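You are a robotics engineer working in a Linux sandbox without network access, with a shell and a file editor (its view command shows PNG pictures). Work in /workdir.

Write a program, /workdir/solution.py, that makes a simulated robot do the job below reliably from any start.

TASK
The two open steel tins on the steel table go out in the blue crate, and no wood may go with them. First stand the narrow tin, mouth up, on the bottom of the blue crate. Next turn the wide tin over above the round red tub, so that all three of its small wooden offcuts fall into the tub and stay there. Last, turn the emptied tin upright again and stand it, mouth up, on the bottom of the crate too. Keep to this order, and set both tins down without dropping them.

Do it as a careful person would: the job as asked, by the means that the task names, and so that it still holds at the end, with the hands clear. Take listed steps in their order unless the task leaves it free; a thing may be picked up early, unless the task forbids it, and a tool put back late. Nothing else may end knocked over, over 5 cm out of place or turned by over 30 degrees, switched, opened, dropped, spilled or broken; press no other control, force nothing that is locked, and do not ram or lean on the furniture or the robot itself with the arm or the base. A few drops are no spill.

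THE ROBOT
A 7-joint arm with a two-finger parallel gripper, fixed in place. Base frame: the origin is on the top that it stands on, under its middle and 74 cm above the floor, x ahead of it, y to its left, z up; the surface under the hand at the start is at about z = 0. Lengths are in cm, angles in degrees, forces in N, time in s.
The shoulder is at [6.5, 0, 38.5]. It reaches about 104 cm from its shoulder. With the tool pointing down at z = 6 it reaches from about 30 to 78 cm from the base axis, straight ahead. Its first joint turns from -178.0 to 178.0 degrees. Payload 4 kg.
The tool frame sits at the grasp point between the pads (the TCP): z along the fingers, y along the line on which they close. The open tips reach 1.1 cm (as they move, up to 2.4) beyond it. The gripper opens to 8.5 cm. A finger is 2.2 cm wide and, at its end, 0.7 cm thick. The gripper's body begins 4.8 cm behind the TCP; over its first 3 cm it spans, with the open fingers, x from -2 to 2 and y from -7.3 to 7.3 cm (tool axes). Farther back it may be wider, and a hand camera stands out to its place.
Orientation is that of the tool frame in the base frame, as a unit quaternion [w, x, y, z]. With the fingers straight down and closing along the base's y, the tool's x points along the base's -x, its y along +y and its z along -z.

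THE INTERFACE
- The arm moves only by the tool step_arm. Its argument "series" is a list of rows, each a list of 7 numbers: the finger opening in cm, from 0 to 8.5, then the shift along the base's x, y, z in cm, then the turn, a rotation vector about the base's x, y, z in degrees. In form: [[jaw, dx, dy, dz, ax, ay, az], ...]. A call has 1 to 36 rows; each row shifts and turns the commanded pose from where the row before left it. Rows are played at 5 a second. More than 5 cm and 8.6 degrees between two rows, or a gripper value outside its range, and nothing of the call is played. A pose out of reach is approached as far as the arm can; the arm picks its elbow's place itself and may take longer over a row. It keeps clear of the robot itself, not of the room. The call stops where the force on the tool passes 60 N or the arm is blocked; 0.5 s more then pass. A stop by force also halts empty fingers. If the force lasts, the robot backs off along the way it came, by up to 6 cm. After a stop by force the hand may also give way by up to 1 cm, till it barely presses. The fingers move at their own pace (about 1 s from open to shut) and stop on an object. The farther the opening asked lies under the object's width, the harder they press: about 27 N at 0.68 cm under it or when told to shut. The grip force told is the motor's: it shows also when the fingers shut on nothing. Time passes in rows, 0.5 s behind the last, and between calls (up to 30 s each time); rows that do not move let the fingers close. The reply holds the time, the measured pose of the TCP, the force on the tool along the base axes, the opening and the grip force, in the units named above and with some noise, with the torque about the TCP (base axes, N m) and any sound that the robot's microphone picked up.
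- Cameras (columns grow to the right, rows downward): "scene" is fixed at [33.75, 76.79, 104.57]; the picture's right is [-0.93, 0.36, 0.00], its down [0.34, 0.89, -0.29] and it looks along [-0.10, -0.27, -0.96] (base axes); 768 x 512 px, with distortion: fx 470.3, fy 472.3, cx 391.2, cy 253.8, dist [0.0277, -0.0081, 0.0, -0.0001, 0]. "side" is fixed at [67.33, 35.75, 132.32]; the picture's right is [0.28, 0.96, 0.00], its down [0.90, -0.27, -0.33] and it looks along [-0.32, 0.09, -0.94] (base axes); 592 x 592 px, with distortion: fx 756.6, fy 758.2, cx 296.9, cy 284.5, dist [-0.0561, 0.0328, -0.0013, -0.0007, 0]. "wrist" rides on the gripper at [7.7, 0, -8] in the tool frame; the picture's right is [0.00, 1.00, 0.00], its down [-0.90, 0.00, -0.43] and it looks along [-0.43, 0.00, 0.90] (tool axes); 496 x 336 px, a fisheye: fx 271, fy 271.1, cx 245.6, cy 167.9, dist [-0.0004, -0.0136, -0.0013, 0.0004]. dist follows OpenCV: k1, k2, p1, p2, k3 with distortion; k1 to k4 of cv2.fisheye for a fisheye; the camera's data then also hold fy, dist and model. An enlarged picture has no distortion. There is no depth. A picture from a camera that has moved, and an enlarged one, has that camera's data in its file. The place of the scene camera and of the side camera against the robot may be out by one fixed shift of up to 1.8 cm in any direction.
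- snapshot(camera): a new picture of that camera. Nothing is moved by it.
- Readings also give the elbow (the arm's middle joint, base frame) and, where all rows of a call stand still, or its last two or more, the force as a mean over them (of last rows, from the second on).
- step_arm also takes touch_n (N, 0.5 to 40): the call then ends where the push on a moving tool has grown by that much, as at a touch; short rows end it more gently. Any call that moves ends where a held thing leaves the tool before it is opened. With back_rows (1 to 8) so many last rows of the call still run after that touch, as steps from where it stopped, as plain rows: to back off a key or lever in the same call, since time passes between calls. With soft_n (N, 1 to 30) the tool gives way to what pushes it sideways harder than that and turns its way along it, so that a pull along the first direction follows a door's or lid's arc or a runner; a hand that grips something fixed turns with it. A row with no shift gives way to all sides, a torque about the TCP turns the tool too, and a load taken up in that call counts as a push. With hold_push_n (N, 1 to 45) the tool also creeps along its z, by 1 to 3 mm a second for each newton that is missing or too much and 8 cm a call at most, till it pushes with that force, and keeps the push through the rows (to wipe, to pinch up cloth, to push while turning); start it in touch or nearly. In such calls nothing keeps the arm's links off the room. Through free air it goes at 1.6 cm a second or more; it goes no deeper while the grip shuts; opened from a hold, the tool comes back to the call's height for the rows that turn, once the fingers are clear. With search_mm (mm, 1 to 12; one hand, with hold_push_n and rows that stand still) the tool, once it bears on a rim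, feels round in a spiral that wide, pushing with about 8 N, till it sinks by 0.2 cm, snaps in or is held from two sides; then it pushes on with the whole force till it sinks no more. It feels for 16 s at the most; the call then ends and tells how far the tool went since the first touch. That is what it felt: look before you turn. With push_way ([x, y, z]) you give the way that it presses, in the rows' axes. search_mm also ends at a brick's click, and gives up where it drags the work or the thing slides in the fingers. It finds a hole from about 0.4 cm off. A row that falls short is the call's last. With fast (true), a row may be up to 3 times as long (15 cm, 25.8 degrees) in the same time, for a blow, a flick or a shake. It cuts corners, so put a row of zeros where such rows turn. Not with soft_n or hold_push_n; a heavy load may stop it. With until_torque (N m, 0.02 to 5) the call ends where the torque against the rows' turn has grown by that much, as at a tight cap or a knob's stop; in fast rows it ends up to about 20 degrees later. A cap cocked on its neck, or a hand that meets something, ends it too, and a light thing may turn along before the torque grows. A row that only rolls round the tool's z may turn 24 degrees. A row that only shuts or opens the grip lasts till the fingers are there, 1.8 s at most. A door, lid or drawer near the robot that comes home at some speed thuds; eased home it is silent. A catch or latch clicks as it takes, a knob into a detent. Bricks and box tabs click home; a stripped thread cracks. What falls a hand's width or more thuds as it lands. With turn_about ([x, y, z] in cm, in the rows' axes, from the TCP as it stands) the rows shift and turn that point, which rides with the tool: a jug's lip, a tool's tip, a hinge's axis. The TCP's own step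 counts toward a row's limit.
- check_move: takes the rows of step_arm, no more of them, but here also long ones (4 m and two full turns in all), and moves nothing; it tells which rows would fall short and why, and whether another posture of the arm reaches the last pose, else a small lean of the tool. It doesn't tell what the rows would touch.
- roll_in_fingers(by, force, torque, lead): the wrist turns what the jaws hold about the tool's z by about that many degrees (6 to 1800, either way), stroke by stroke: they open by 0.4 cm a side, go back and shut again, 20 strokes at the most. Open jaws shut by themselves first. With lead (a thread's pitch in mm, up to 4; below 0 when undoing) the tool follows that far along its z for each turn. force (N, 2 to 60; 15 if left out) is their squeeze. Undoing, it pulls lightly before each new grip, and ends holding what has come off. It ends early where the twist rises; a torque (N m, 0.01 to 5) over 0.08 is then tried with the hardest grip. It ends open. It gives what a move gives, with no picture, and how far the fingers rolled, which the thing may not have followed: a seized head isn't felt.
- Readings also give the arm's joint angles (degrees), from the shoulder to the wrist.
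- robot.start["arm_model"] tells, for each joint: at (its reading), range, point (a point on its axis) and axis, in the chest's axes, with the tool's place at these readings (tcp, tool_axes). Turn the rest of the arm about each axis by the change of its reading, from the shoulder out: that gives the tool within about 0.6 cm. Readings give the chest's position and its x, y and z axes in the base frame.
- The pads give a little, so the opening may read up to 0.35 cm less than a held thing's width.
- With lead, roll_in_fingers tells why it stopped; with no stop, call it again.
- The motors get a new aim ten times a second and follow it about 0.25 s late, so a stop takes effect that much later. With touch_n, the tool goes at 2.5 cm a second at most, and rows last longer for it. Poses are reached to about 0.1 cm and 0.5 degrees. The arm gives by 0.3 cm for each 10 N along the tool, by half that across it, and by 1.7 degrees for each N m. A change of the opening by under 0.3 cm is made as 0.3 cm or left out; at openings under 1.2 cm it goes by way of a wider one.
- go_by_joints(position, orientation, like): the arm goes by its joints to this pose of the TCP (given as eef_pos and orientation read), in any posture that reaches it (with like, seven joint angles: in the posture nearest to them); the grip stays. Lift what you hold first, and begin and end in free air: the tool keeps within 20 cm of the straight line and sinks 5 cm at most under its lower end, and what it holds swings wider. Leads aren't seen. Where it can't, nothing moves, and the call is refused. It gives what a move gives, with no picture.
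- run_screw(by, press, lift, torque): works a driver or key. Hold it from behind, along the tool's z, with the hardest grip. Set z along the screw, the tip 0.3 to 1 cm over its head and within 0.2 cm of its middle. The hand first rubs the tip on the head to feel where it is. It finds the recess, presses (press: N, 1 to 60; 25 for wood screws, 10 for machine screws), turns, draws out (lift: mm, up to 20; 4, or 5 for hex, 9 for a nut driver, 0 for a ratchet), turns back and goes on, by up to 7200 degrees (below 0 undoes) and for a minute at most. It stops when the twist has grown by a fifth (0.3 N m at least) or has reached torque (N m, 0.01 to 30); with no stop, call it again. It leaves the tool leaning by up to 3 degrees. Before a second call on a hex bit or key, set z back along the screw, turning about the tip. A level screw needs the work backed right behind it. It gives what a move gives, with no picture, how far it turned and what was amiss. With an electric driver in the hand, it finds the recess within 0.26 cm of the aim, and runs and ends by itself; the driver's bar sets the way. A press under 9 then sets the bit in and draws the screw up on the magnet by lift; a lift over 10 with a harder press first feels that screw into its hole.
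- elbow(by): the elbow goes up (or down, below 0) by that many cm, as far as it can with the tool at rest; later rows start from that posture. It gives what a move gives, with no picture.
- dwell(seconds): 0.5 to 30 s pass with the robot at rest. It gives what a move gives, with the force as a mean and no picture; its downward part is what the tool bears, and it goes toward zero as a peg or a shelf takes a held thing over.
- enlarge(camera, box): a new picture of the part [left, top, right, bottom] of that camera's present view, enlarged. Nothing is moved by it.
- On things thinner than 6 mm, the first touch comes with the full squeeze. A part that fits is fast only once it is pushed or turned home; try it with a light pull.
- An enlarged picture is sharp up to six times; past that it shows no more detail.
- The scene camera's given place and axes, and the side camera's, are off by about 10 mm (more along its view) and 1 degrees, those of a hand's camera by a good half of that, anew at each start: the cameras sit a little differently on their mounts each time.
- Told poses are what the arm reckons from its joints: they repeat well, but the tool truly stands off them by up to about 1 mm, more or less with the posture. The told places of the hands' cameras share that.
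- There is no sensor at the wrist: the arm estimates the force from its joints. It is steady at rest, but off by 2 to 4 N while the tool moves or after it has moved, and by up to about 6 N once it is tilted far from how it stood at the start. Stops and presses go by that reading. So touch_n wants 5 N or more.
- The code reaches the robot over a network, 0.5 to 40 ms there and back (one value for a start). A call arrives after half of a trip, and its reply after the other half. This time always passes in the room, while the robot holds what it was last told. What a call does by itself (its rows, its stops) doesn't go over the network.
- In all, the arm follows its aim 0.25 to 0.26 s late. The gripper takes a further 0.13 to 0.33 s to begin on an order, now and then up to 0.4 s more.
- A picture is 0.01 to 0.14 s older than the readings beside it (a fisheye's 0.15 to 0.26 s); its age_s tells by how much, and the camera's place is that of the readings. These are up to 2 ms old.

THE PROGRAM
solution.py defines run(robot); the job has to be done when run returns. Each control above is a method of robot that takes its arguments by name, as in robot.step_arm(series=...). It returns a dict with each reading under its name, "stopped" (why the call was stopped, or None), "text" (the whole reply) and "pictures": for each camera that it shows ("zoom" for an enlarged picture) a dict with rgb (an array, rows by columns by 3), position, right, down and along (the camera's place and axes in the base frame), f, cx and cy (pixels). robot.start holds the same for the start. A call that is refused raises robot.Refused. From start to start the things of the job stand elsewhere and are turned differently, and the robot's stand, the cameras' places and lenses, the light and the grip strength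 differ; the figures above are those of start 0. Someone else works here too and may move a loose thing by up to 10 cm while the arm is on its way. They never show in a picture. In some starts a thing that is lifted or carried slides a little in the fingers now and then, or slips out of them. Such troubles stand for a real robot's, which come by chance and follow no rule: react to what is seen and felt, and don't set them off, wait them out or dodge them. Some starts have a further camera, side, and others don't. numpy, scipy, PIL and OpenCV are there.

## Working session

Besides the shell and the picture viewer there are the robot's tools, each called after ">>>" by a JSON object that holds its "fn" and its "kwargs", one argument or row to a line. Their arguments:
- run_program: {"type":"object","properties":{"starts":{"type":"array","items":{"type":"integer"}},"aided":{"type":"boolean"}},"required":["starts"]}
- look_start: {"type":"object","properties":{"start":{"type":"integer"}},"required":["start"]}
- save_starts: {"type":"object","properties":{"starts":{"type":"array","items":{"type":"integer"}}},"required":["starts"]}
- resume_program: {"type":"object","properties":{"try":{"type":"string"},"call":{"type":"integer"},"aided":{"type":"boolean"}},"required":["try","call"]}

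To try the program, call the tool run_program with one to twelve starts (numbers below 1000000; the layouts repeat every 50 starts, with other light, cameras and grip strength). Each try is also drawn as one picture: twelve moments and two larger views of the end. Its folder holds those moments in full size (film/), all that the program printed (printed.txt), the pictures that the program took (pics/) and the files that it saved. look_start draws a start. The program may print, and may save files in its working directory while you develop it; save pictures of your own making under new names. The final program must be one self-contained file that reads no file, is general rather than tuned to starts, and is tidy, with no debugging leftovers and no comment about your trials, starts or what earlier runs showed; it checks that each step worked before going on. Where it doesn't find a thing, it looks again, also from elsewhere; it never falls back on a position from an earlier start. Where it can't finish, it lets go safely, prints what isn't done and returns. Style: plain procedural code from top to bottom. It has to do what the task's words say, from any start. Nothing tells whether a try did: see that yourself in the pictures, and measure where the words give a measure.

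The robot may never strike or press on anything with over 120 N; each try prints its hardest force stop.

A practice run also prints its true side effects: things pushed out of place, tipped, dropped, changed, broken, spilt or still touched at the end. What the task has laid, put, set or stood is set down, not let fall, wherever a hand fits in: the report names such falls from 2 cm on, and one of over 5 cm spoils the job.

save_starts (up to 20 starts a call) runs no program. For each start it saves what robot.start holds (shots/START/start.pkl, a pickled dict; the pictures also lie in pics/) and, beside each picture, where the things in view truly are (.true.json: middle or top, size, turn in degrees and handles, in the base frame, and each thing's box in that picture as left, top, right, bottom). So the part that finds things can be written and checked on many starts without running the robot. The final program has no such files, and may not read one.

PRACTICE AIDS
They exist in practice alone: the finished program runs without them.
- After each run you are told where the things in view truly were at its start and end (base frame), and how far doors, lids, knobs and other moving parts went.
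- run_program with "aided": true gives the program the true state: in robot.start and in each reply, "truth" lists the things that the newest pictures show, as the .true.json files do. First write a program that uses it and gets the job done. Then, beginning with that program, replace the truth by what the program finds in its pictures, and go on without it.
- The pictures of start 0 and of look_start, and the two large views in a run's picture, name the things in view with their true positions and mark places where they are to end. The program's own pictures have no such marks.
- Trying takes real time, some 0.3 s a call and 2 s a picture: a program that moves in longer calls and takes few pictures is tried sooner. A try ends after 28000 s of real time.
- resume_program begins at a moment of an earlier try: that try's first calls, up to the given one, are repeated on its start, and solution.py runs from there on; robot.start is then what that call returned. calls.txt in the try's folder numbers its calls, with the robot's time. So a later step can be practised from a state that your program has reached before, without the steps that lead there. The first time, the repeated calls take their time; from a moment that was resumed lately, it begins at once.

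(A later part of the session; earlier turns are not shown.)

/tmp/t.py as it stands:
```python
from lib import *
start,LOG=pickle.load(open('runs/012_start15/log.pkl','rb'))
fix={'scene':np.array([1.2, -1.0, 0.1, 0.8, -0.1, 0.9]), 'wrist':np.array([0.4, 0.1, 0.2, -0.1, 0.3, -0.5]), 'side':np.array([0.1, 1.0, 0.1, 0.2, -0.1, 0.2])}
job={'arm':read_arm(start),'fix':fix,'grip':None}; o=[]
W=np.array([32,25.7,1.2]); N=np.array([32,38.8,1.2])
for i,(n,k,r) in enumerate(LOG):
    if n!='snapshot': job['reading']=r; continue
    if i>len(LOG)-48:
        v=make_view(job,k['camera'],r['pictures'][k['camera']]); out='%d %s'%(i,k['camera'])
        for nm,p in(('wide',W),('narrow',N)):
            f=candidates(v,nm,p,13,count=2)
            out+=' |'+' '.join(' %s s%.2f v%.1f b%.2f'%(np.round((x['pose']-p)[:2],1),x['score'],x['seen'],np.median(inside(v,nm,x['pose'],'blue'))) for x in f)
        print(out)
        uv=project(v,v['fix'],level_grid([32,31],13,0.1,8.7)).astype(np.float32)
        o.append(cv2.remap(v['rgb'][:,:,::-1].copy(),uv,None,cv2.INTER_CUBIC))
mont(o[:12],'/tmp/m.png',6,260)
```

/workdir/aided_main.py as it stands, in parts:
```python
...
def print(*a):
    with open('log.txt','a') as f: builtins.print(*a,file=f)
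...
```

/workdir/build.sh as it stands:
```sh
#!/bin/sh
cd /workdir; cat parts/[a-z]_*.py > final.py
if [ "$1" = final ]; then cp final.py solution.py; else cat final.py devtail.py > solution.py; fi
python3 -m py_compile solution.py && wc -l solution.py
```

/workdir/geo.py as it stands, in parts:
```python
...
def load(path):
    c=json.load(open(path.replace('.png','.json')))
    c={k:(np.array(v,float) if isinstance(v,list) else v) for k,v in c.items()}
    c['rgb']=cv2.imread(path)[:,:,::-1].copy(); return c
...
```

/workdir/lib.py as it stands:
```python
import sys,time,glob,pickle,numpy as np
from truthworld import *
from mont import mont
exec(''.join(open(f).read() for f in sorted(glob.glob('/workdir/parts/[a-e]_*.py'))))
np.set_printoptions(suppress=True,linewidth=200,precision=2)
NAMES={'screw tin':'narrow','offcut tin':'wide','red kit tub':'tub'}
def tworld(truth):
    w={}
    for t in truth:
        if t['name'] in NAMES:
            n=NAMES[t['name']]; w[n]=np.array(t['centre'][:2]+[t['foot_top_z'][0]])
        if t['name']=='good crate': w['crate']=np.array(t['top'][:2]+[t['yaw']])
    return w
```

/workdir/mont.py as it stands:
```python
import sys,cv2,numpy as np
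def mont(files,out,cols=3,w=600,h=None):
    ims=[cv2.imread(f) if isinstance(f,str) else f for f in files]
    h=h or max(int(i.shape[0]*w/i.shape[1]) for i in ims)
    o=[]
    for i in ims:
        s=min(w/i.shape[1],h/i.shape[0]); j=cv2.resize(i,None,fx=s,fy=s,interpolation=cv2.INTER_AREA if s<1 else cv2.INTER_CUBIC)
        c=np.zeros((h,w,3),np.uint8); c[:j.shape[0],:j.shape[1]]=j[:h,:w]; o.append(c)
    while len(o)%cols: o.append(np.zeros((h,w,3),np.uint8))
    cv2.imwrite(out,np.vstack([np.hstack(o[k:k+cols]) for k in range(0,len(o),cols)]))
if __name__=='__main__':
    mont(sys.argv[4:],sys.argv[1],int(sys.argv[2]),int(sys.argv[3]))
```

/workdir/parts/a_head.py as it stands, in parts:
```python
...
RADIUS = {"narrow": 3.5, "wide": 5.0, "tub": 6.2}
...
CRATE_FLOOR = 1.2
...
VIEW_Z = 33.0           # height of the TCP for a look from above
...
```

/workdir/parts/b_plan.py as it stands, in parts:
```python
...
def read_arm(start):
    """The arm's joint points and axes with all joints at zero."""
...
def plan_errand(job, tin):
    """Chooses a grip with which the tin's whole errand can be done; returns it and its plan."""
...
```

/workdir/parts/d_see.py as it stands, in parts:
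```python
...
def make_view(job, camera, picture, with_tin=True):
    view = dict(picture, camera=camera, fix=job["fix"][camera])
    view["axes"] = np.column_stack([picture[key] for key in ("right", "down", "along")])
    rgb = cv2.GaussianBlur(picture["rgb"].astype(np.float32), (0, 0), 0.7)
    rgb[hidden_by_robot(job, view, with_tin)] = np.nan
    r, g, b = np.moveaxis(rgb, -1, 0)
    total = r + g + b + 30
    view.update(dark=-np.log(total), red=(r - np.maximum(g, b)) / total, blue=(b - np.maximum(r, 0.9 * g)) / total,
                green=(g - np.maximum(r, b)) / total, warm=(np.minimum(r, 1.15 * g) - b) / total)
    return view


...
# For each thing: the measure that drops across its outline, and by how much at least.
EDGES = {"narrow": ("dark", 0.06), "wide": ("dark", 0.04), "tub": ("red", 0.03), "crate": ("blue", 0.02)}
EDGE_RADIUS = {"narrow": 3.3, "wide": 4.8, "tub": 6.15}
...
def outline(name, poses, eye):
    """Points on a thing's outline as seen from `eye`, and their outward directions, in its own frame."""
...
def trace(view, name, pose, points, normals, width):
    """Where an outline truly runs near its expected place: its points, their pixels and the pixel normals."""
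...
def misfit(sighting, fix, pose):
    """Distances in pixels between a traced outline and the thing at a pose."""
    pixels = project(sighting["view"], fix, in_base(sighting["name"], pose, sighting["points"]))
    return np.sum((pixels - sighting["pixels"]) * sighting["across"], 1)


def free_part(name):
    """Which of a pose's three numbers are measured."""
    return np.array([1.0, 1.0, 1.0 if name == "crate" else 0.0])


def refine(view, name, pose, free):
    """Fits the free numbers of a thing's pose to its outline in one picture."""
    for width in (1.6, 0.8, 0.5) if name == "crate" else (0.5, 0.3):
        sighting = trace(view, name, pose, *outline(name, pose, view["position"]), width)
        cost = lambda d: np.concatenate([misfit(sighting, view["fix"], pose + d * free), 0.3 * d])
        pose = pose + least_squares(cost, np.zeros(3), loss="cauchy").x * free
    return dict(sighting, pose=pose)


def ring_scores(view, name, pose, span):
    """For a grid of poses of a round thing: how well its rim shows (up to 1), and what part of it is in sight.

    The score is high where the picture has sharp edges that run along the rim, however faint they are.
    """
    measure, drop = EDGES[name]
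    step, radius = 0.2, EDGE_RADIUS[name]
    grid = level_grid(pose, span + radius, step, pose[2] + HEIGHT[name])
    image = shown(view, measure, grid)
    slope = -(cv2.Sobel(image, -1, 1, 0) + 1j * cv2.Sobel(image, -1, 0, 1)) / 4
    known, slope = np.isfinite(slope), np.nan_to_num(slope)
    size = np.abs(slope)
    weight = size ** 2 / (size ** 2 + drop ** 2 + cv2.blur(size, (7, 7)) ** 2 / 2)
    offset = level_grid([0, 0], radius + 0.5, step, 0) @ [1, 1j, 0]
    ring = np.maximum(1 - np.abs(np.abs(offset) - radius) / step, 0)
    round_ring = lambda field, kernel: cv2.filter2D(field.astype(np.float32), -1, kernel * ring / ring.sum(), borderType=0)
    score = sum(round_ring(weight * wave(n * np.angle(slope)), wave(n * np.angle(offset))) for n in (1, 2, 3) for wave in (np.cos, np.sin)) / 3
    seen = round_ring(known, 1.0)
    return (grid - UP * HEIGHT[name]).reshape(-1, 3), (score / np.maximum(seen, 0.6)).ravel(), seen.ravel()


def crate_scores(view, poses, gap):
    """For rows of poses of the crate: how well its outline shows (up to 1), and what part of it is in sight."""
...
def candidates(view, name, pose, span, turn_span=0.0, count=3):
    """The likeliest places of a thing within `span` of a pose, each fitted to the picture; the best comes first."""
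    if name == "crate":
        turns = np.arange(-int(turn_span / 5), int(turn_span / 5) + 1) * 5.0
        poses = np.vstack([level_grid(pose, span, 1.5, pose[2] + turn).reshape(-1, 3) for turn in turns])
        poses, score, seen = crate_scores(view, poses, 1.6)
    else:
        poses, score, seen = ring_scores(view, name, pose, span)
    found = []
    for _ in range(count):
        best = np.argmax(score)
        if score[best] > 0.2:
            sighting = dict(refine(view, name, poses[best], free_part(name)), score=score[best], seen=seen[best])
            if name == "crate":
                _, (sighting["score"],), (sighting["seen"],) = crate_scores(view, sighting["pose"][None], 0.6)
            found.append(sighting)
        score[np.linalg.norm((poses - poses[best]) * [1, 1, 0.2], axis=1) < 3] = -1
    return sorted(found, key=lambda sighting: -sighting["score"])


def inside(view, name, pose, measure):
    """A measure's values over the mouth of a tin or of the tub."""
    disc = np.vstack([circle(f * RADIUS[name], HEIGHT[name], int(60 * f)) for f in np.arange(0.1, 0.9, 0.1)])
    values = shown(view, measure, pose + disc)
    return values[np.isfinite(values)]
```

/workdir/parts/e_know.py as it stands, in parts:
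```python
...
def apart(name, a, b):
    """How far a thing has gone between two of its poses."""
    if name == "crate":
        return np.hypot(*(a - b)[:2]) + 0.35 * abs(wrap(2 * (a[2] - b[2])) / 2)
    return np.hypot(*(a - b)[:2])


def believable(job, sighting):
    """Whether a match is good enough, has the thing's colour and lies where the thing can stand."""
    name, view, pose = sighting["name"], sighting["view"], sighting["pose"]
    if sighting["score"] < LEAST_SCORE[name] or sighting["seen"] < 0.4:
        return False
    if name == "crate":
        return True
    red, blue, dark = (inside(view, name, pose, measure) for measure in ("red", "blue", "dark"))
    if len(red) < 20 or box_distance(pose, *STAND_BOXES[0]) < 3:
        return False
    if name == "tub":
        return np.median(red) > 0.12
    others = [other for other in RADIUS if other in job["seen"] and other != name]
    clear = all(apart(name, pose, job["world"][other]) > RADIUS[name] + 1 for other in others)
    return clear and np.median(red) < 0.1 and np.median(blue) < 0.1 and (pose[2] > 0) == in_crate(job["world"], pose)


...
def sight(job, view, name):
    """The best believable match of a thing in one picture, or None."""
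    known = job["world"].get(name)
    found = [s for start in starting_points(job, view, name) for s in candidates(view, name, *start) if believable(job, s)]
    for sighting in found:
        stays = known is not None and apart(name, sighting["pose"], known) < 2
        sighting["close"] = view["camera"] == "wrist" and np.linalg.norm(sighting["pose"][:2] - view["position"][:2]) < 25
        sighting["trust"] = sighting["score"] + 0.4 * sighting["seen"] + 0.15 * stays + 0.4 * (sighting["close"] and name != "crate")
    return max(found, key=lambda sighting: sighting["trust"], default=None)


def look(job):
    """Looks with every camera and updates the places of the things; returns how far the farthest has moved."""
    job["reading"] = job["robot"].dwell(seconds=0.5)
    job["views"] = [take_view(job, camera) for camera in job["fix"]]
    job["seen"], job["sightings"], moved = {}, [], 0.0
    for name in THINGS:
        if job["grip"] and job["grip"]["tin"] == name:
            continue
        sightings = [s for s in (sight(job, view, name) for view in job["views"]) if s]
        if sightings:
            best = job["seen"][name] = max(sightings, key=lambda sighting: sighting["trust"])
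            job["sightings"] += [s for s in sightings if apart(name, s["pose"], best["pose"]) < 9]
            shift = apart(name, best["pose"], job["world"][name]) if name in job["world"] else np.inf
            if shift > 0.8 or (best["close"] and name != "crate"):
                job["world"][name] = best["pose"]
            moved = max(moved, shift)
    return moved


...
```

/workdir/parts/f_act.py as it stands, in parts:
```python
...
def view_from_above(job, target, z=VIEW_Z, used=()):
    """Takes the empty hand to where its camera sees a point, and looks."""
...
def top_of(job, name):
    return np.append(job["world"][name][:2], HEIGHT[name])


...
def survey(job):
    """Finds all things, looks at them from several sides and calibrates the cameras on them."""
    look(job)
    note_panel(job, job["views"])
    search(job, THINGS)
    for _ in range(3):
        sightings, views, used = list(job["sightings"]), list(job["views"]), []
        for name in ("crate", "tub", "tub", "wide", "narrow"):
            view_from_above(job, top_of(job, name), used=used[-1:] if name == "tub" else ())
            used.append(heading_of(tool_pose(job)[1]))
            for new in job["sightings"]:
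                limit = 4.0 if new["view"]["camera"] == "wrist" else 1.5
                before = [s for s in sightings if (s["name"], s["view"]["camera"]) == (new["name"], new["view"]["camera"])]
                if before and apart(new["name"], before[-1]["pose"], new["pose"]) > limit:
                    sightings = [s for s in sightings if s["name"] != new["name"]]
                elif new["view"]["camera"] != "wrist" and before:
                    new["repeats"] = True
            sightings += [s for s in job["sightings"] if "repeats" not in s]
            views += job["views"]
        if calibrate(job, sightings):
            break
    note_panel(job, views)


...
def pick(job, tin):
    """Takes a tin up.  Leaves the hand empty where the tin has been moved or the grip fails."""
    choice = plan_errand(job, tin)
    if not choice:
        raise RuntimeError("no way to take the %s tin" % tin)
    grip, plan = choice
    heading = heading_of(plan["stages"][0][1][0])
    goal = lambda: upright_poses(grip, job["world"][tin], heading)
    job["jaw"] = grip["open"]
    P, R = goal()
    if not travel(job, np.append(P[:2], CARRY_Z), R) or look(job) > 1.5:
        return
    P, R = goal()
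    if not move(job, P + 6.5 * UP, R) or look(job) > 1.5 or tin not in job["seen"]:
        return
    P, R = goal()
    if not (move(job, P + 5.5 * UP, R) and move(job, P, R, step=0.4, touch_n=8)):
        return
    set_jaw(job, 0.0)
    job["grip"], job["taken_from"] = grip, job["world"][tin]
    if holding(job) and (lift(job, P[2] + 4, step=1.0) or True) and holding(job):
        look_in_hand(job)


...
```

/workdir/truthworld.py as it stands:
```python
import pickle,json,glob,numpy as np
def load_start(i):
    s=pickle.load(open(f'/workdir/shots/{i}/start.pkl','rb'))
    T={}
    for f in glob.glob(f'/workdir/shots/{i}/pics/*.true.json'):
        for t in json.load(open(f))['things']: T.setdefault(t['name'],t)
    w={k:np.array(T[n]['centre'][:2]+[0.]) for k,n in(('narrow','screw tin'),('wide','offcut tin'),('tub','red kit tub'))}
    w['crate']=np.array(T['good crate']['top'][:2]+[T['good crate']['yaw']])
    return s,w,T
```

View /tmp/m.png

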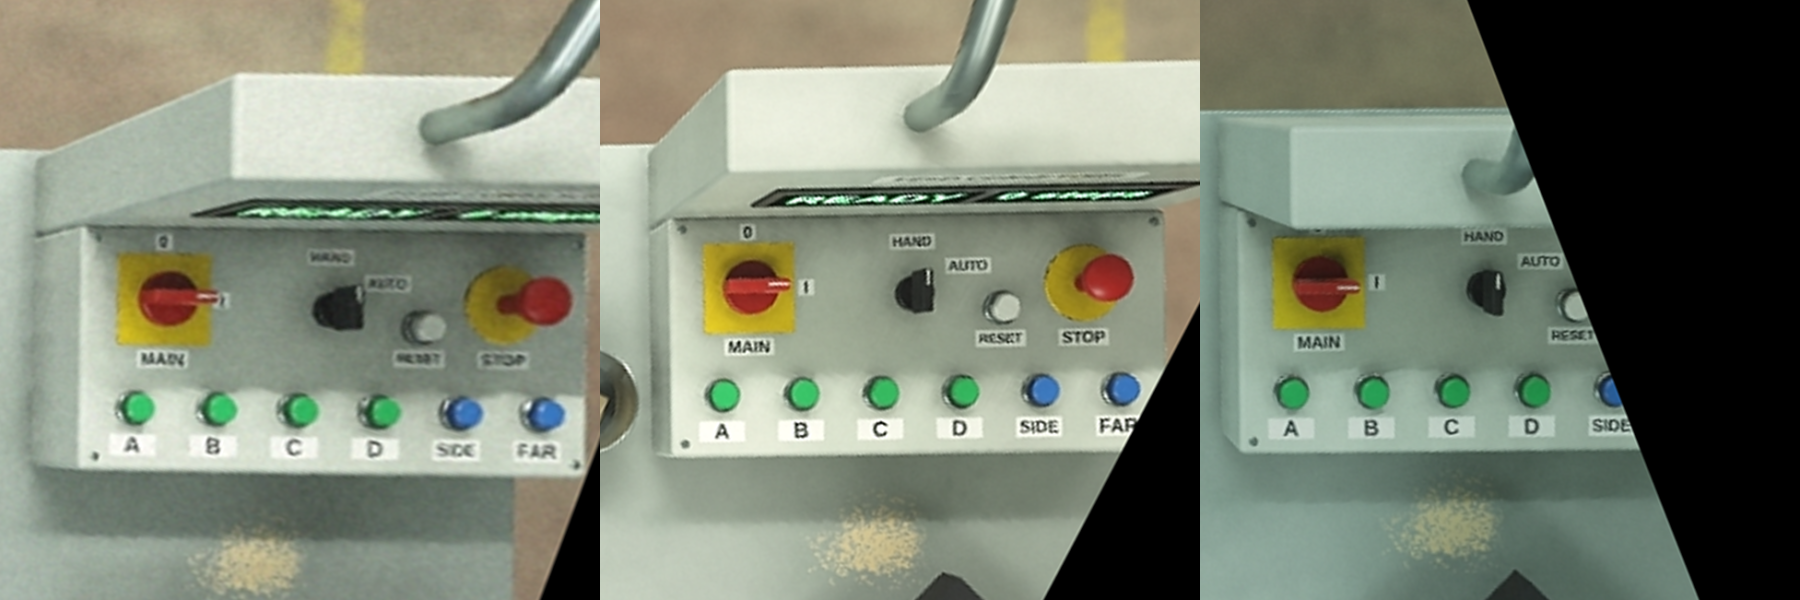

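```bash
cd /workdir && ls -la runs/012_start15; PYTHONPATH=. python3 /tmp/t.py 2>&1 | tail -5
```

```text
total 76936
drwxr-xr-x  4 agent agent     4096 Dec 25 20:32 .
drwxr-xr-x 24 agent agent     4096 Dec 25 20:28 ..
-rw-r--r--  1 agent agent     3055 Jan  1  1970 calls.txt
drwxr-xr-x  2 agent agent     4096 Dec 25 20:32 film
-rw-r--r--  1 agent agent  1547438 Jan  1  1970 film.png
-rw-r--r--  1 agent agent 77143161 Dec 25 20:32 log.pkl
-rw-r--r--  1 agent agent     8628 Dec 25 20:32 log.txt
drwxr-xr-x  2 agent agent     4096 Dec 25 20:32 pics
-rw-r--r--  1 agent agent       26 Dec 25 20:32 printed.txt
-rw-r--r--  1 agent agent    51279 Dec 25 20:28 solution.py
  File "/workdir/lib.py", line 3, in <module>
    from mont import mont
  File "/workdir/mont.py", line 1, in <module>
    import sys,cv2,numpy as np
ModuleNotFoundError: No module named 'cv2'
```

```bash
cd /workdir && cp /tmp/t.py t.py && python3 t.py 2>&1 | head -12
```

```text
117 scene | [-9.9 -7.4] s0.30 v0.7 b0.16  [-11.2  13.5] s0.29 v0.9 b0.15 | [-0.1 -0.2] s0.55 v1.0 b0.04  [ 4.4 -5.9] s0.30 v1.0 b0.12
118 wrist | [ 0.1 -0.1] s0.33 v1.0 b-0.02  [-12.  11.] s0.25 v0.8 b0.15 | [0.  0.2] s0.63 v1.0 b0.02  [  1.  -14.8] s0.33 v0.7 b-0.02
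119 side | [ 0.1 -0.4] s0.38 v1.0 b-0.00  [-5.9 10.9] s0.21 v1.0 b0.14 | [ 0.  -0.2] s0.51 v1.0 b0.02  [  1.5 -13.1] s0.35 v0.9 b-0.00
122 scene | [-10.9  -3.1] s0.32 v0.6 b0.17  [-11.8  13.6] s0.27 v0.8 b0.16 | [-0.1 -0.2] s0.55 v1.0 b0.04  [ 4.4 -5.9] s0.31 v1.0 b0.12
123 wrist | [ 0.1 -0.1] s0.32 v1.0 b-0.02  [-10.7 -11.7] s0.28 v1.0 b0.15 | [0.  0.2] s0.61 v1.0 b0.01  [  1.6 -14.2] s0.30 v0.7 b-0.02
124 side | [ 0.1 -0.4] s0.33 v1.0 b-0.00  [-5.6  6.9] s0.23 v1.0 b0.14 | [ 0.  -0.3] s0.53 v1.0 b0.02  [  1.5 -13.1] s0.37 v0.9 b-0.00
126 scene | [-10.9  -3.1] s0.32 v0.6 b0.17  [-11.8  13.6] s0.28 v0.8 b0.15 | [-0.1 -0.2] s0.55 v1.0 b0.04  [ 4.3 -5.8] s0.31 v1.0 b0.12
127 wrist | [ 0.1 -0.1] s0.32 v1.0 b-0.02  [-10.4 -11.6] s0.28 v1.0 b0.15 | [0.  0.2] s0.61 v1.0 b0.01  [  1.6 -14.2] s0.29 v0.7 b-0.02
128 side | [ 0.1 -0.4] s0.33 v1.0 b-0.00  [-5.6  7. ] s0.22 v1.0 b0.14 | [ 0.  -0.3] s0.54 v1.0 b0.02  [  1.4 -13. ] s0.37 v1.0 b-0.00
131 scene | [-11.1  13.5] s0.28 v0.9 b0.15  [ -9.7 -11.6] s0.28 v1.0 b0.17 | [-0.1 -0.2] s0.54 v1.0 b0.04  [ 4.4 -6. ] s0.32 v1.0 b0.13
132 wrist | [-0.  -0.1] s0.29 v1.0 b-0.00  [-9.7 -7.7] s0.25 v1.0 b0.09 | [-0.3  0.3] s0.50 v1.0 b0.02  [ -0.6 -13.1] s0.30 v0.9 b0.00
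133 side | [ 0.1 -0.4] s0.38 v1.0 b-0.00  [-5.6  6.9] s0.24 v1.0 b0.14 | [ 0.  -0.3] s0.54 v1.0 b0.02  [  1.5 -13.2] s0.33 v0.9 b-0.00
```

View /tmp/m.png

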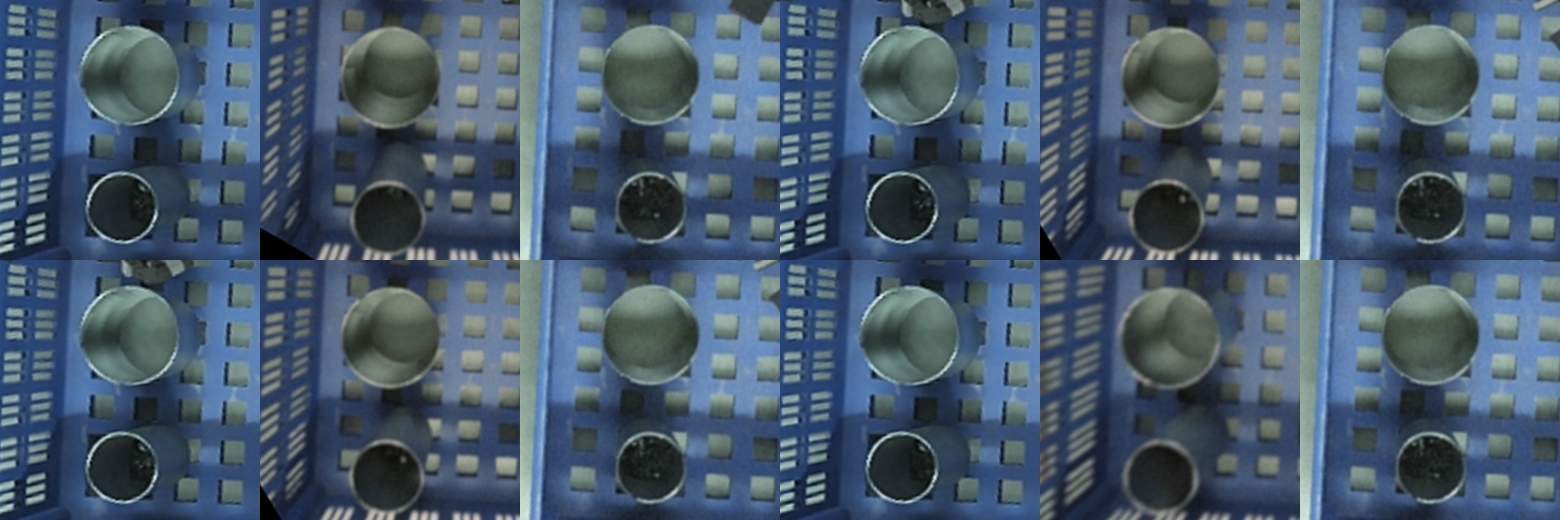

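```bash
cd /workdir && python3 - <<'EOF'
s=open('parts/d_see.py').read()
s=s.replace('''    view.update(dark=-np.log(total), red=(r - np.maximum(g, b)) / total, blue=(b - np.maximum(r, 0.9 * g)) / total,
                green=(g - np.maximum(r, b)) / total, warm=(np.minimum(r, 1.15 * g) - b) / total)
''','''    view["red"], view["green"] = (r - np.maximum(g, b)) / total, (g - np.maximum(r, b)) / total
    view["blue"], view["warm"] = (b - np.maximum(r, 0.9 * g)) / total, (np.minimum(r, 1.15 * g) - b) / total
    view["mouth"] = -np.log(total) - 5 * np.maximum(view["blue"] - 0.03, 0)     # darker than the table, not blue
''').replace('("dark", 0.06)','("mouth", 0.06)').replace('("dark", 0.04)','("mouth", 0.04)')
a=s.index('def refine'); b=s.index('def ring_scores')
s=s[:a]+'''def fit(sightings, pose, free):
    """Fits the free numbers of a thing's pose to its traced outlines."""
    cost = lambda d: np.concatenate([misfit(s, s["view"]["fix"], pose + d * free) for s in sightings] + [0.3 * d])
    return pose + least_squares(cost, np.zeros(3), loss="cauchy").x * free


def refine(view, name, pose, free):
    """Traces a thing's outline in one picture ever more closely and fits its pose to it."""
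    for width in (1.6, 0.8, 0.5) if name == "crate" else (0.5, 0.3):
        sighting = trace(view, name, pose, *outline(name, pose, view["position"]), width)
        pose = fit([sighting], pose, free)
    return dict(sighting, pose=pose)


'''+s[b:]
s=s.replace('''        poses, score, seen = crate_scores(view, poses, 1.6)
''','''        poses, score, seen = crate_scores(view, poses, 1.6)
        score -= 0.003 * np.linalg.norm((poses - pose) * [1, 1, 0.1], axis=1)
''')
open('parts/d_see.py','w').write(s)
s=open('parts/e_know.py').read()
s=s.replace('''    red, blue, dark = (inside(view, name, pose, measure) for measure in ("red", "blue", "dark"))''','''    red, blue = inside(view, name, pose, "red"), inside(view, name, pose, "blue")''')
s=s.replace('''        sighting["close"] = view["camera"] == "wrist" and np.linalg.norm(sighting["pose"][:2] - view["position"][:2]) < 25
        sighting["trust"] = sighting["score"] + 0.4 * sighting["seen"] + 0.15 * stays + 0.4 * (sighting["close"] and name != "crate")
''','''        sighting["close"] = name != "crate" and np.linalg.norm(sighting["pose"] - view["position"]) < 55
        sighting["trust"] = sighting["score"] + 0.4 * sighting["seen"] + 0.15 * stays + 0.4 * sighting["close"]
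''')
s=s.replace('''            shift = apart(name, best["pose"], job["world"][name]) if name in job["world"] else np.inf
            if shift > 0.8 or (best["close"] and name != "crate"):
                job["world"][name] = best["pose"]
''','''            agreeing = [s for s in sightings if apart(name, s["pose"], best["pose"]) < 2.5]
            pose = best["pose"] if best["close"] else fit(agreeing, best["pose"], free_part(name))
            shift = apart(name, pose, job["world"][name]) if name in job["world"] else np.inf
            if shift > 0.8 or best["close"]:
                job["world"][name] = pose
''')
open('parts/e_know.py','w').write(s)
s=open('parts/f_act.py').read()
s=s.replace('''        for name in ("crate", "tub", "tub", "wide", "narrow"):
            view_from_above(job, top_of(job, name), used=used[-1:] if name == "tub" else ())
''','''        for name, z in (("crate", VIEW_Z), ("tub", VIEW_Z), ("tub", 15.0), ("wide", VIEW_Z), ("narrow", VIEW_Z)):
            view_from_above(job, top_of(job, name), z, used[-1:] if name == "tub" else ())
''')
s=s.replace('''    choice = plan_errand(job, tin)
''','''    job["reading"] = job["robot"].elbow(by=20)
    choice = plan_errand(job, tin)
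''')
open('parts/f_act.py','w').write(s)
EOF
python3 t.py | head -6; ./build.sh
```

```text
117 scene | [ 0.  -0.2] s0.47 v1.0 b0.01  [ 0.3 14.6] s0.29 v0.7 b0.06 | [-0.1 -0.2] s0.67 v1.0 b0.04  [ -8.5 -15.9] s0.32 v0.5 b0.14
118 wrist | [ 0.1 -0.1] s0.36 v1.0 b-0.02  [ 0.3 15.8] s0.32 v0.6 b0.02 | [0.  0.2] s0.73 v1.0 b0.02  [  1.  -14.7] s0.32 v0.7 b-0.02
119 side | [ 0.  -0.4] s0.53 v1.0 b-0.00  [  2.8 -12.8] s0.26 v0.6 b0.14 | [ 0.  -0.3] s0.62 v1.0 b0.02  [  1.4 -13.1] s0.35 v0.9 b-0.00
122 scene | [ 0.  -0.3] s0.59 v0.8 b0.01  [ 0.2 14.6] s0.30 v0.7 b0.06 | [-0.1 -0.2] s0.67 v1.0 b0.04  [ -8.5 -15.9] s0.33 v0.5 b0.14
123 wrist | [ 0.1 -0.1] s0.40 v1.0 b-0.02  [-0.2 15.8] s0.29 v0.6 b0.02 | [0.  0.2] s0.69 v1.0 b0.01  [  1.6 -14.3] s0.35 v0.7 b-0.02
124 side | [ 0.  -0.4] s0.49 v1.0 b-0.00  [-1.1 14.6] s0.24 v0.7 b0.05 | [ 0.  -0.3] s0.62 v1.0 b0.02  [  1.5 -13.3] s0.36 v0.9 b-0.00
1096 solution.py
```

>>> {"fn": "run_program", "kwargs": {
  "starts": [10,16,38,39],
  "aided": true
}}

```text
start 10: the program ran to its end; ended at 23 s after 44 calls; force stops 0; side effects: none; picture: runs/013_start10/film.png
truly, at the start (base frame, cm): screw tin middle [70.2, 46.8, 4.5], turned 47.0 degrees; good crate top [44.0, 42.0, 1.2], turned 0.0 degrees; offcut tin middle [86.6, 23.8, 3.8], turned -171.0 degrees; red kit tub middle [44.8, 1.5, 2.5], turned 117.0 degrees; beech offcut middle [86.8, 26.0, 1.1], turned -171.0 degrees; beech offcut middle [86.6, 23.8, 1.1], turned -171.0 degrees; beech offcut middle [86.4, 21.6, 1.1], turned -171.0 degrees
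truly, at the end (base frame, cm): screw tin middle [70.2, 46.8, 4.5], turned 47.0 degrees; good crate top [44.0, 42.0, 1.2], turned 0.0 degrees; offcut tin middle [86.6, 23.8, 3.8], turned -171.0 degrees; red kit tub middle [44.8, 1.5, 2.5], turned 117.0 degrees; beech offcut middle [86.8, 26.0, 1.1], turned -171.0 degrees; beech offcut middle [86.6, 23.8, 1.1], turned -171.0 degrees; beech offcut middle [86.4, 21.6, 1.1], turned -171.0 degrees
Not done: no clear sight of the upright narrow tin

start 16: the program ran to its end; ended at 159 s after 127 calls; force stops 0; side effects: none; picture: runs/013_start16/film.png
truly, at the start (base frame, cm): screw tin middle [56.0, -6.5, 4.5], turned 107.0 degrees; good crate top [82.4, 26.5, 1.2], turned -138.0 degrees; offcut tin middle [45.7, 17.7, 3.8], turned 109.0 degrees; red kit tub middle [54.3, 42.0, 2.5], turned 176.0 degrees; beech offcut middle [47.8, 17.9, 1.1], turned 109.0 degrees; beech offcut middle [45.7, 17.7, 1.1], turned 109.0 degrees; beech offcut middle [43.5, 17.5, 1.1], turned 109.0 degrees
truly, at the end (base frame, cm): screw tin middle [79.3, 19.7, 5.7], turned 167.0 degrees; good crate top [82.4, 26.5, 1.2], turned -138.0 degrees; offcut tin middle [86.6, 36.5, 5.0], turned -157.0 degrees; red kit tub middle [54.2, 42.0, 2.5], turned 175.0 degrees; beech offcut middle [53.2, 40.9, 1.3], turned 133.0 degrees; beech offcut middle [55.5, 42.3, 1.1], turned 148.0 degrees; beech offcut middle [54.2, 45.7, 2.4], turned -98.0 degrees; blue crate middle [82.4, 26.5, 8.5], turned -138.0 degrees; short beech rail middle [95.9, 51.0, 0.9], turned -47.0 degrees
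truly, parts that move: lane A step key slides from 0 (shut) to 5 (open) mm: -0 at the start, -0 to -0 on the way, -0 at the end; lane B step key slides from 0 (shut) to 5 (open) mm: -0 at the start, -0 to -0 on the way, -0 at the end; main switch turns from 0 (shut) to 90 (open) degrees: 90 at the start, 90 to 90 on the way, 90 at the end; lane C step key slides from 0 (shut) to 5 (open) mm: -0 at the start, -0 to -0 on the way, -0 at the end; mode switch turns from 0 (shut) to 60 (open) degrees: 0 at the start, 0 to 0 on the way, 0 at the end; lane D step key slides from 0 (shut) to 5 (open) mm: -0 at the start, -0 to -0 on the way, -0 at the end; reset key slides from 0 (shut) to 5 (open) mm: -0 at the start, -0 to -0 on the way, -0 at the end; side conveyor step key slides from 0 (shut) to 5 (open) mm: -0 at the start, -0 to -0 on the way, -0 at the end
Done.

start 38: the program ran to its end; ended at 180 s after 132 calls; force stops 0; side effects: none; picture: runs/013_start38/film.png
truly, at the start (base frame, cm): screw tin middle [78.0, -4.1, 4.5], turned 124.0 degrees; good crate top [46.7, 12.7, 1.2], turned -45.0 degrees; offcut tin middle [63.5, -23.5, 3.8], turned 64.0 degrees; red kit tub middle [30.8, -39.0, 2.5], turned -56.0 degrees; beech offcut middle [65.2, -24.8, 1.1], turned 64.0 degrees; beech offcut middle [63.5, -23.5, 1.1], turned 64.0 degrees; beech offcut middle [61.8, -22.1, 1.1], turned 64.0 degrees; blue crate middle [46.7, 12.7, 8.5], turned -45.0 degrees
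truly, at the end (base frame, cm): screw tin middle [55.0, 9.2, 5.7], turned 136.0 degrees; good crate top [46.7, 12.7, 1.2], turned -45.0 degrees; offcut tin middle [37.5, 17.9, 5.0], turned -153.0 degrees; red kit tub middle [30.6, -39.3, 2.5], turned -56.0 degrees; beech offcut middle [27.8, -39.7, 1.3], turned -110.0 degrees; beech offcut middle [30.3, -41.0, 1.1], turned -12.0 degrees; beech offcut middle [31.6, -37.2, 1.1], turned 16.0 degrees; blue crate middle [46.7, 12.7, 8.5], turned -45.0 degrees; short beech rail middle [19.7, 25.2, 0.9], turned 43.0 degrees; short beech rail middle [13.3, 30.4, 0.9], turned 45.0 degrees
truly, parts that move: lane A step key slides from 0 (shut) to 5 (open) mm: -0 at the start, -0 to -0 on the way, -0 at the end; main switch turns from 0 (shut) to 90 (open) degrees: 90 at the start, 90 to 90 on the way, 90 at the end; lane B step key slides from 0 (shut) to 5 (open) mm: -0 at the start, -0 to -0 on the way, -0 at the end; lane C step key slides from 0 (shut) to 5 (open) mm: -0 at the start, -0 to -0 on the way, -0 at the end; mode switch turns from 0 (shut) to 60 (open) degrees: 0 at the start, 0 to 0 on the way, 0 at the end; lane D step key slides from 0 (shut) to 5 (open) mm: -0 at the start, -0 to -0 on the way, -0 at the end
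Done.

start 39: the program ran to its end; ended at 176 s after 141 calls; force stops 0; side effects: none; picture: runs/013_start39/film.png
truly, at the start (base frame, cm): screw tin middle [35.2, 32.8, 4.5], turned -59.0 degrees; good crate top [35.2, 80.2, 1.2], turned -5.0 degrees; offcut tin middle [39.0, 49.4, 3.8], turned 63.0 degrees; red kit tub middle [2.8, 54.0, 2.5], turned 111.0 degrees; beech offcut middle [40.7, 48.0, 1.1], turned 63.0 degrees; beech offcut middle [39.0, 49.4, 1.1], turned 63.0 degrees; beech offcut middle [37.4, 50.8, 1.1], turned 63.0 degrees; lane A step key middle [34.0, 19.5, 9.5], slid to -0.0 (shut 0.0, open 0.5); lane B step key middle [34.0, 12.5, 9.5], slid to -0.0 (shut 0.0, open 0.5); main switch middle [43.5, 17.0, 10.0], turned to 90.0 degrees (shut 0.0, open 90.0)
truly, at the end (base frame, cm): screw tin middle [26.9, 82.5, 5.7], turned 84.0 degrees; good crate top [35.2, 80.2, 1.2], turned -5.0 degrees; offcut tin middle [45.4, 82.0, 5.0], turned 110.0 degrees; red kit tub middle [2.9, 53.7, 2.5], turned 110.0 degrees; beech offcut middle [2.1, 52.2, 2.0], turned 54.0 degrees; beech offcut middle [5.2, 54.7, 1.3], turned 26.0 degrees; beech offcut middle [0.4, 53.4, 1.3], turned -113.0 degrees; blue crate middle [35.2, 80.2, 8.5], turned -5.0 degrees
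truly, parts that move: lane A step key slides from 0 (shut) to 5 (open) mm: -0 at the start, -0 to -0 on the way, -0 at the end; lane B step key slides from 0 (shut) to 5 (open) mm: -0 at the start, -0 to -0 on the way, -0 at the end; main switch turns from 0 (shut) to 90 (open) degrees: 90 at the start, 90 to 90 on the way, 90 at the end; lane C step key slides from 0 (shut) to 5 (open) mm: -0 at the start, -0 to -0 on the way, -0 at the end; mode switch turns from 0 (shut) to 60 (open) degrees: 0 at the start, 0 to 0 on the way, 0 at the end; lane D step key slides from 0 (shut) to 5 (open) mm: -0 at the start, -0 to -0 on the way, -0 at the end; reset key slides from 0 (shut) to 5 (open) mm: -0 at the start, -0 to -0 on the way, -0 at the end; side conveyor step key slides from 0 (shut) to 5 (open) mm: -0 at the start, -0 to -0 on the way, -0 at the end
Not done: no clear sight of the upright wide tin
```

```bash
cd /workdir && head -12 runs/013_start10/log.txt | cut -c1-200; echo; grep -B1 elbow runs/013_start{16,38,39}/log.txt -h | grep '>' | cut -c1-120;  grep -h -B2 elbow runs/013_start38/log.txt | cut -c1-120; grep -h -E 'calib|panel' runs/013_start{16,38,39}/log.txt; tail -12 runs/013_start39/log.txt | cut -c1-200; python3 -c "
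import pickle,numpy as np
d=pickle.load(open('runs/013_start10/log.pkl','rb')); print(d['start']['joint angles'],d['start']['eef_pos'],d['start']['arm_model']['range'])"
```

```text
 survey
  look 5.2s moved inf | cr sc 1.00/1.0 [1.3, -0.8, 0.3] | tu wr 0.74/1.0 [0.2, -0.3, 0.0] | na sc 0.76/1.0 [0.5, -0.7, 0.0] | wi sc 0.77/1.0 [0.5, -0.4, 0.0]
  note_panel 0.1s None
  search
  look 0.6s moved 0.1 | cr sc 1.00/1.0 [1.3, -0.8, 0.3] | tu wr 0.75/1.0 [0.2, -0.3, 0.0] | na sc 0.79/1.0 [0.5, -0.7, 0.0] | wi sc 0.74/1.0 [0.5, -0.4, 0.0]
  look 0.7s moved 0.1 | cr sc 1.00/1.0 [1.3, -0.8, 0.3] | tu wr 0.74/1.0 [0.2, -0.3, 0.0] | na sc 0.79/1.0 [0.5, -0.7, 0.0] | wi sc 0.74/1.0 [0.5, -0.4, 0.0]
  look 0.6s moved 0.1 | cr sc 1.00/1.0 [1.3, -0.8, 0.3] | tu wr 0.75/1.0 [0.2, -0.2, 0.0] | na sc 0.79/1.0 [0.5, -0.7, 0.0] | wi sc 0.74/1.0 [0.5, -0.4, 0.0]
  look 0.6s moved 0.1 | cr sc 1.00/1.0 [1.3, -0.8, 0.3] | tu wr 0.76/1.0 [0.2, -0.2, 0.0] | na sc 0.79/1.0 [0.5, -0.7, 0.0] | wi sc 0.73/1.0 [0.5, -0.4, 0.0]
  look 0.7s moved 0.0 | cr sc 1.00/1.0 [1.3, -0.8, 0.3] | tu wr 0.75/1.0 [0.2, -0.2, 0.0] | na sc 0.79/1.0 [0.5, -0.7, 0.0] | wi sc 0.74/1.0 [0.5, -0.4, 0.0]
  calibrate 0.3s True n20 {'scene': [0.4, 0.5, -0.5, 0.7, -0.1, 0.3], 'wrist': [-0.1, 0.3, -1.4, -0.1, -0.2, -0.1], 'side': [0.0, -2.4, 0.4, -0.3, -0.3, 0.9]}
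  note_panel 0.3s None
 find narrow

  >35 elbow t40 n0 [52.6 -2.5 33. ] [ 28  21  31 100   0  52 -47] F [0 0 0] o 8.52  
  >73 elbow t88 n0 [40.2 17.7 33. ] [ 43   7  11 116   9  44 -38] F [ 3 -1 -1] o 8.52  
  >35 elbow t42 n0 [72.8 -3.  33. ] [ -8  43 -14  60  15  64 -18] F [0 0 0] o 8.53  
  >73 elbow t88 n0 [ 59.2 -20.3  33. ] [-21  29  -4  84   8  53 -22] F [ 0  0 -1] o 8.53  
  >35 elbow t39 n0 [31.7 28.8 33. ] [ 56   6   8 118  -1  41   1] F [1 1 0] o 8.53  
  >73 elbow t95 n0 [33.8 48.2 33. ] [ 56  32 -17  81  24  62 -68] F [-2 -1  0] o 8.53  
  look 0.7s moved 0.1 | cr si 1.00/0.7 [-0.0, -0.1, 0.1] | tu sc 0.84/1.0 [0.0, -0.1, 0.0] | na wr 0.88/1.0 [-0.0, -0.1,
 pick narrow
  >35 elbow t42 n0 [72.8 -3.  33. ] [ -8  43 -14  60  15  64 -18] F [0 0 0] o 8.53  
--
  look 0.6s moved 0.1 | cr sc 1.00/0.8 [-0.0, -0.1, 0.1] | tu sc 0.85/0.8 [0.0, -0.1, 0.0] | na sc 0.75/1.0 [-0.0, -0.0,
 pick wide
  >73 elbow t88 n0 [ 59.2 -20.3  33. ] [-21  29  -4  84   8  53 -22] F [ 0  0 -1] o 8.53  
  note_panel 0.1s [  39.25  -10.87 -134.99]
  calibrate 0.3s True n20 {'scene': [-1.7, 1.3, -1.4, 0.3, 0.5, 0.9], 'wrist': [-0.1, -0.1, 0.3, -0.1, 0.0, -0.8], 'side': [-0.4, -0.7, -0.5, -0.4, -0.2, 0.3]}
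  note_panel 0.4s [  37.62  -10.32 -135.29]
  note_panel 0.1s [ 84.79 -33.32 -42.17]
  calibrate 0.3s True n20 {'scene': [-0.2, -0.6, 1.1, 0.4, 1.6, 0.6], 'wrist': [0.3, -0.0, 0.8, 0.2, 0.4, 0.0], 'side': [1.2, -1.4, 0.8, -0.6, -0.1, -0.0]}
  note_panel 0.3s [ 80.82 -32.84 -44.43]
  note_panel 0.1s [ 35.58  18.7  -90.5 ]
  calibrate 0.2s True n18 {'scene': [1.1, -0.2, -0.6, -0.1, 0.7, -0.6], 'wrist': [0.1, 0.2, -1.4, -0.3, -0.0, -0.1], 'side': [0.3, -1.9, 0.8, -0.2, -0.0, -0.4]}
  note_panel 0.4s [ 34.05  19.65 -89.79]
  search
  >122 step_ t167 n2 [41.5 70.  33.1] [  72   52   29   51  144  -55 -152] F [0 2 0] o 3.33  
  look 0.6s moved 0.3 | cr wr 1.00/0.8 [-0.1, -0.2, 0.1] | tu sc 0.82/1.0 [0.1, -0.1, 0.0] | na wr 0.81/1.0 [-0.1, -0.1, -0.0] | wi si 0.63/0.6 [0.0, -0.2, 0.0]
  search
  >127 step_ t170 n2 [41.5 70.  33. ] [  72   52   29   51  144  -55 -153] F [0 2 0] o 3.33  
  look 0.6s moved 0.3 | cr wr 1.00/0.8 [-0.1, -0.2, 0.1] | tu sc 0.82/1.0 [0.1, -0.1, 0.0] | na wr 0.77/1.0 [-0.2, -0.1, -0.0] | wi si 0.62/0.7 [0.0, -0.2, 0.0]
  search
  >132 step_ t172 n2 [41.6 70.  33.1] [  71   52   28   51  144  -55 -152] F [0 1 0] o 3.33  
  look 0.7s moved 0.4 | cr wr 0.99/0.8 [-0.1, -0.2, 0.1] | tu sc 0.82/1.0 [0.1, -0.1, 0.0] | na wr 0.79/1.0 [-0.2, -0.1, -0.0] | wi si 0.65/0.6 [0.0, -0.2, 0.0]
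  search
  >137 step_ t175 n2 [41.6 70.  33. ] [  71   52   28   51  144  -55 -152] F [0 1 0] o 3.33  
  look 0.6s moved 0.4 | cr wr 1.00/0.8 [-0.1, -0.2, 0.1] | tu sc 0.82/1.0 [0.1, -0.1, 0.0] | na wr 0.80/1.0 [-0.2, -0.1, -0.0] | wi si 0.64/0.6 [0.0, -0.2, 0.0]
[-133.5, -40.4, -83.3, 95.4, -40.0, 90.1, -127.9] [44.02, -3.61, 38.83] [[-175.0, 175.0], [-126.0, 126.0], [-175.0, 175.0], [2.0, 145.0], [-175.0, 175.0], [-117.0, 117.0], [-175.0, 175.0]]
```

```bash
cd /workdir && cat > evalsee.py <<'EOF'
from lib import *
import collections
def shots(dirs):
    for d in dirs:
        L=pickle.load(open(d+'/log.pkl','rb')); arm=read_arm(L['start'])
        for s in L['shots']:
            yield d,s,{'arm':arm,'fix':L['fix'],'reading':s['reading'],'grip':s['grip'],'world':dict(s['truth']),'seen':{}}
if __name__=='__main__':
    exec(sys.argv[1])
    G=collections.defaultdict(list)
    for d,s,job in shots(sys.argv[2:]):
        if not s['with_tin']: continue
        v=make_view(job,s['camera'],s['picture'])
        for n in('narrow','wide'):
            if s['grip'] and s['grip']['tin']==n: continue
            p=s['truth'][n].copy(); p[2]=CRATE_FLOOR*(p[2]>.5)
            P,sc,seen=ring_scores(v,n,p,13); dd=np.linalg.norm(P-p,axis=1)
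            k=np.argmax(np.where(dd<.8,sc,-1))
            far=(dd>3)&(np.abs(P-p).max(1)<13)
            for o in RADIUS:
                if o!=n: far&=np.linalg.norm((P-s['truth'][o])[:,:2],axis=1)>RADIUS[n]+1
            if seen[k]>.7 and (s['camera']!='wrist' or np.linalg.norm(v['position']-p)<55): G[n,s['camera']=='wrist',p[2]>0].append((sc[k],sc[far].max(),dd[k]))
    for k in sorted(G):
        a=np.array(G[k]); print(k[0],'wrist' if k[1] else 'fixed','crate' if k[2] else 'table',len(a),'true',np.percentile(a[:,0],[0,10,25,50]),'false',np.percentile(a[:,1],[50,90,100]),'err',np.percentile(a[:,2],[50,100]))
EOF
export OMP_NUM_THREADS=1 OPENBLAS_NUM_THREADS=1
cat > /tmp/v1.txt <<'EOF'
_mv=make_view
def make_view(job,c,p,w=True):
    v=_mv(job,c,p,w); dark=v['mouth']+5*np.maximum(v['blue']-.03,0); v['mouth']=dark-K*np.maximum(v['blue']-B,0); return v
EOF
D="runs/013_start16 runs/013_start38 runs/013_start39"
for kb in "5,.03" "15,.03" "15,.0" "30,.02"; do echo $kb; python3 evalsee.py "K,B=$kb
$(cat /tmp/v1.txt)" $D; done
python3 - <<'EOF'
import pickle,numpy as np
L=pickle.load(open('/workdir/runs/013_start16/log.pkl','rb'))['log']
for i,(n,k,r) in enumerate(L):
    if n=='elbow': print(L[i-4][2]['joint angles'],L[i-4][2]['elbow'],r['joint angles'],r['elbow'],r['text'][:150])
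from truthworld import *
print([np.round(load_start(i)[0]['joint angles'])[[0,1,2,4,6]].astype(int).tolist() for i in range(40)])
EOF
```

```text
5,.03
narrow fixed table 37 true [0.76 0.77 0.78 0.82] false [0.3  0.34 0.36] err [0.   0.28]
narrow fixed crate 51 true [0.67 0.67 0.69 0.71] false [0.23 0.26 0.33] err [0.2 0.4]
narrow wrist table 15 true [0.79 0.82 0.84 0.86] false [0.28 0.34 0.38] err [0.   0.28]
narrow wrist crate 14 true [0.69 0.7  0.74 0.76] false [0.26 0.29 0.38] err [0.2  0.45]
wide fixed table 64 true [0.51 0.61 0.69 0.71] false [0.26 0.29 0.31] err [0.  0.2]
wide fixed crate 10 true [0.3  0.4  0.42 0.42] false [0.2  0.25 0.28] err [0.28 0.63]
wide wrist table 22 true [0.49 0.64 0.71 0.79] false [0.23 0.34 0.37] err [0.1  0.28]
wide wrist crate 9 true [0.43 0.44 0.44 0.45] false [0.25 0.25 0.25] err [0.2  0.28]
15,.03
narrow fixed table 37 true [0.76 0.77 0.78 0.82] false [0.3  0.34 0.36] err [0.   0.28]
narrow fixed crate 51 true [0.62 0.62 0.72 0.74] false [0.27 0.28 0.29] err [0.28 0.4 ]
narrow wrist table 15 true [0.79 0.82 0.84 0.86] false [0.28 0.34 0.38] err [0.   0.28]
narrow wrist crate 14 true [0.72 0.73 0.75 0.76] false [0.27 0.3  0.42] err [0.28 0.45]
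wide fixed table 64 true [0.51 0.61 0.69 0.71] false [0.26 0.29 0.31] err [0.  0.2]
wide fixed crate 10 true [0.42 0.58 0.6  0.6 ] false [0.2  0.24 0.25] err [0.45 0.57]
wide wrist table 22 true [0.49 0.64 0.71 0.79] false [0.23 0.34 0.37] err [0.1  0.28]
wide wrist crate 9 true [0.49 0.5  0.52 0.61] false [0.25 0.26 0.26] err [0.28 0.28]
15,.0
narrow fixed table 37 true [0.73 0.74 0.75 0.81] false [0.29 0.34 0.36] err [0.   0.28]
narrow fixed crate 51 true [0.61 0.62 0.73 0.75] false [0.27 0.28 0.29] err [0.2 0.4]
narrow wrist table 15 true [0.75 0.81 0.83 0.84] false [0.27 0.34 0.4 ] err [0.   0.28]
narrow wrist crate 14 true [0.73 0.74 0.75 0.77] false [0.27 0.3  0.42] err [0.24 0.45]
wide fixed table 64 true [0.51 0.61 0.67 0.78] false [0.24 0.29 0.33] err [0.   0.28]
wide fixed crate 10 true [0.58 0.62 0.62 0.63] false [0.21 0.23 0.24] err [0.45 0.57]
wide wrist table 23 true [0.56 0.68 0.74 0.8 ] false [0.24 0.34 0.36] err [0.2  0.28]
wide wrist crate 9 true [0.64 0.64 0.64 0.65] false [0.26 0.28 0.28] err [0.28 0.28]
30,.02
narrow fixed table 37 true [0.68 0.7  0.76 0.82] false [0.3  0.34 0.36] err [0.   0.28]
narrow fixed crate 51 true [0.53 0.54 0.67 0.69] false [0.28 0.32 0.33] err [0.2  0.45]
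narrow wrist table 15 true [0.79 0.82 0.82 0.85] false [0.26 0.34 0.38] err [0.   0.28]
narrow wrist crate 14 true [0.67 0.67 0.69 0.72] false [0.27 0.32 0.42] err [0.24 0.4 ]
wide fixed table 64 true [0.5  0.61 0.69 0.76] false [0.26 0.29 0.31] err [0.  0.2]
wide fixed crate 10 true [0.51 0.64 0.65 0.66] false [0.21 0.24 0.24] err [0.45 0.72]
wide wrist table 22 true [0.49 0.64 0.71 0.79] false [0.24 0.34 0.37] err [0.1  0.28]
wide wrist crate 9 true [0.52 0.53 0.54 0.63] false [0.25 0.25 0.26] err [0.28 0.28]
[51.7, 33.3, 73.0, 101.1, -28.1, 57.4, -20.2] [21.4, 17.9, 73.28] [27.6, 20.7, 31.3, 100.4, 0.4, 51.5, -47.2] [19.79, 6.48, 77.7] time_s: 39.8
eef_pos: [52.62, -2.54, 33.02]
orientation: [0.054, 0.906, -0.403, 0.118]
ft_force: [0.3, 0.0, 0.4]
ft_torque: [-0.11, -0.01, -0.06]
open
[43.3, 7.2, 10.9, 116.3, 9.1, 44.3, -38.1] [10.29, 3.31, 80.2] [43.3, 7.2, 10.9, 116.3, 9.1, 44.3, -38.1] [10.29, 3.31, 80.2] time_s: 87.6
eef_pos: [40.25, 17.73, 32.98]
orientation: [-0.002, 0.992, 0.002, 0.129]
ft_force: [2.8, -1.4, -1.0]
ft_torque: [0.22, 0.43, -0.01]
open
[[85, 20, -3, 1, 92], [-1, 26, -40, 16, 143], [83, 18, 4, -1, 102], [-22, 26, -51, 22, 146], [-1, 15, 32, -8, -145], [54, 18, -4, 1, 122], [-4, 21, -46, 15, 137], [24, 28, -16, 8, 139], [41, 26, -1, 1, 138], [36, 21, -6, 2, 138], [-134, -40, -83, -40, -128], [38, 19, -9, 3, 132], [60, 17, -4, 1, 116], [3, 14, 28, -6, -155], [15, 16, -26, 7, 139], [2, 29, -38, 17, 144], [61, 15, -3, 1, 116], [27, 31, 48, -24, -157], [12, 32, 48, -24, -141], [18, 16, 55, -14, -142], [62, 17, -2, 1, 116], [7, 30, 47, -22, -140], [65, 19, -5, 2, 110], [54, 12, -3, 0, 123], [72, 18, -6, 2, 102], [70, 19, 3, -1, 113], [4, 30, 42, -20, -140], [63, 15, -5, 1, 111], [-16, 36, -58, 30, 141], [9, 14, 34, -8, -154], [19, 30, -23, 12, 137], [14,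 28, 41, -18, -153], [47, 20, -3, 1, 130], [17, 25, -19, 8, 145], [60, 17, -3, 1, 116], [42, 12, -7, 1, 131], [-47, 24, -76, 24, 148], [68, 18, -7, 2, 105], [-44, 40, -93, 40, 135], [63, 17, -3, 1, 114]]
```

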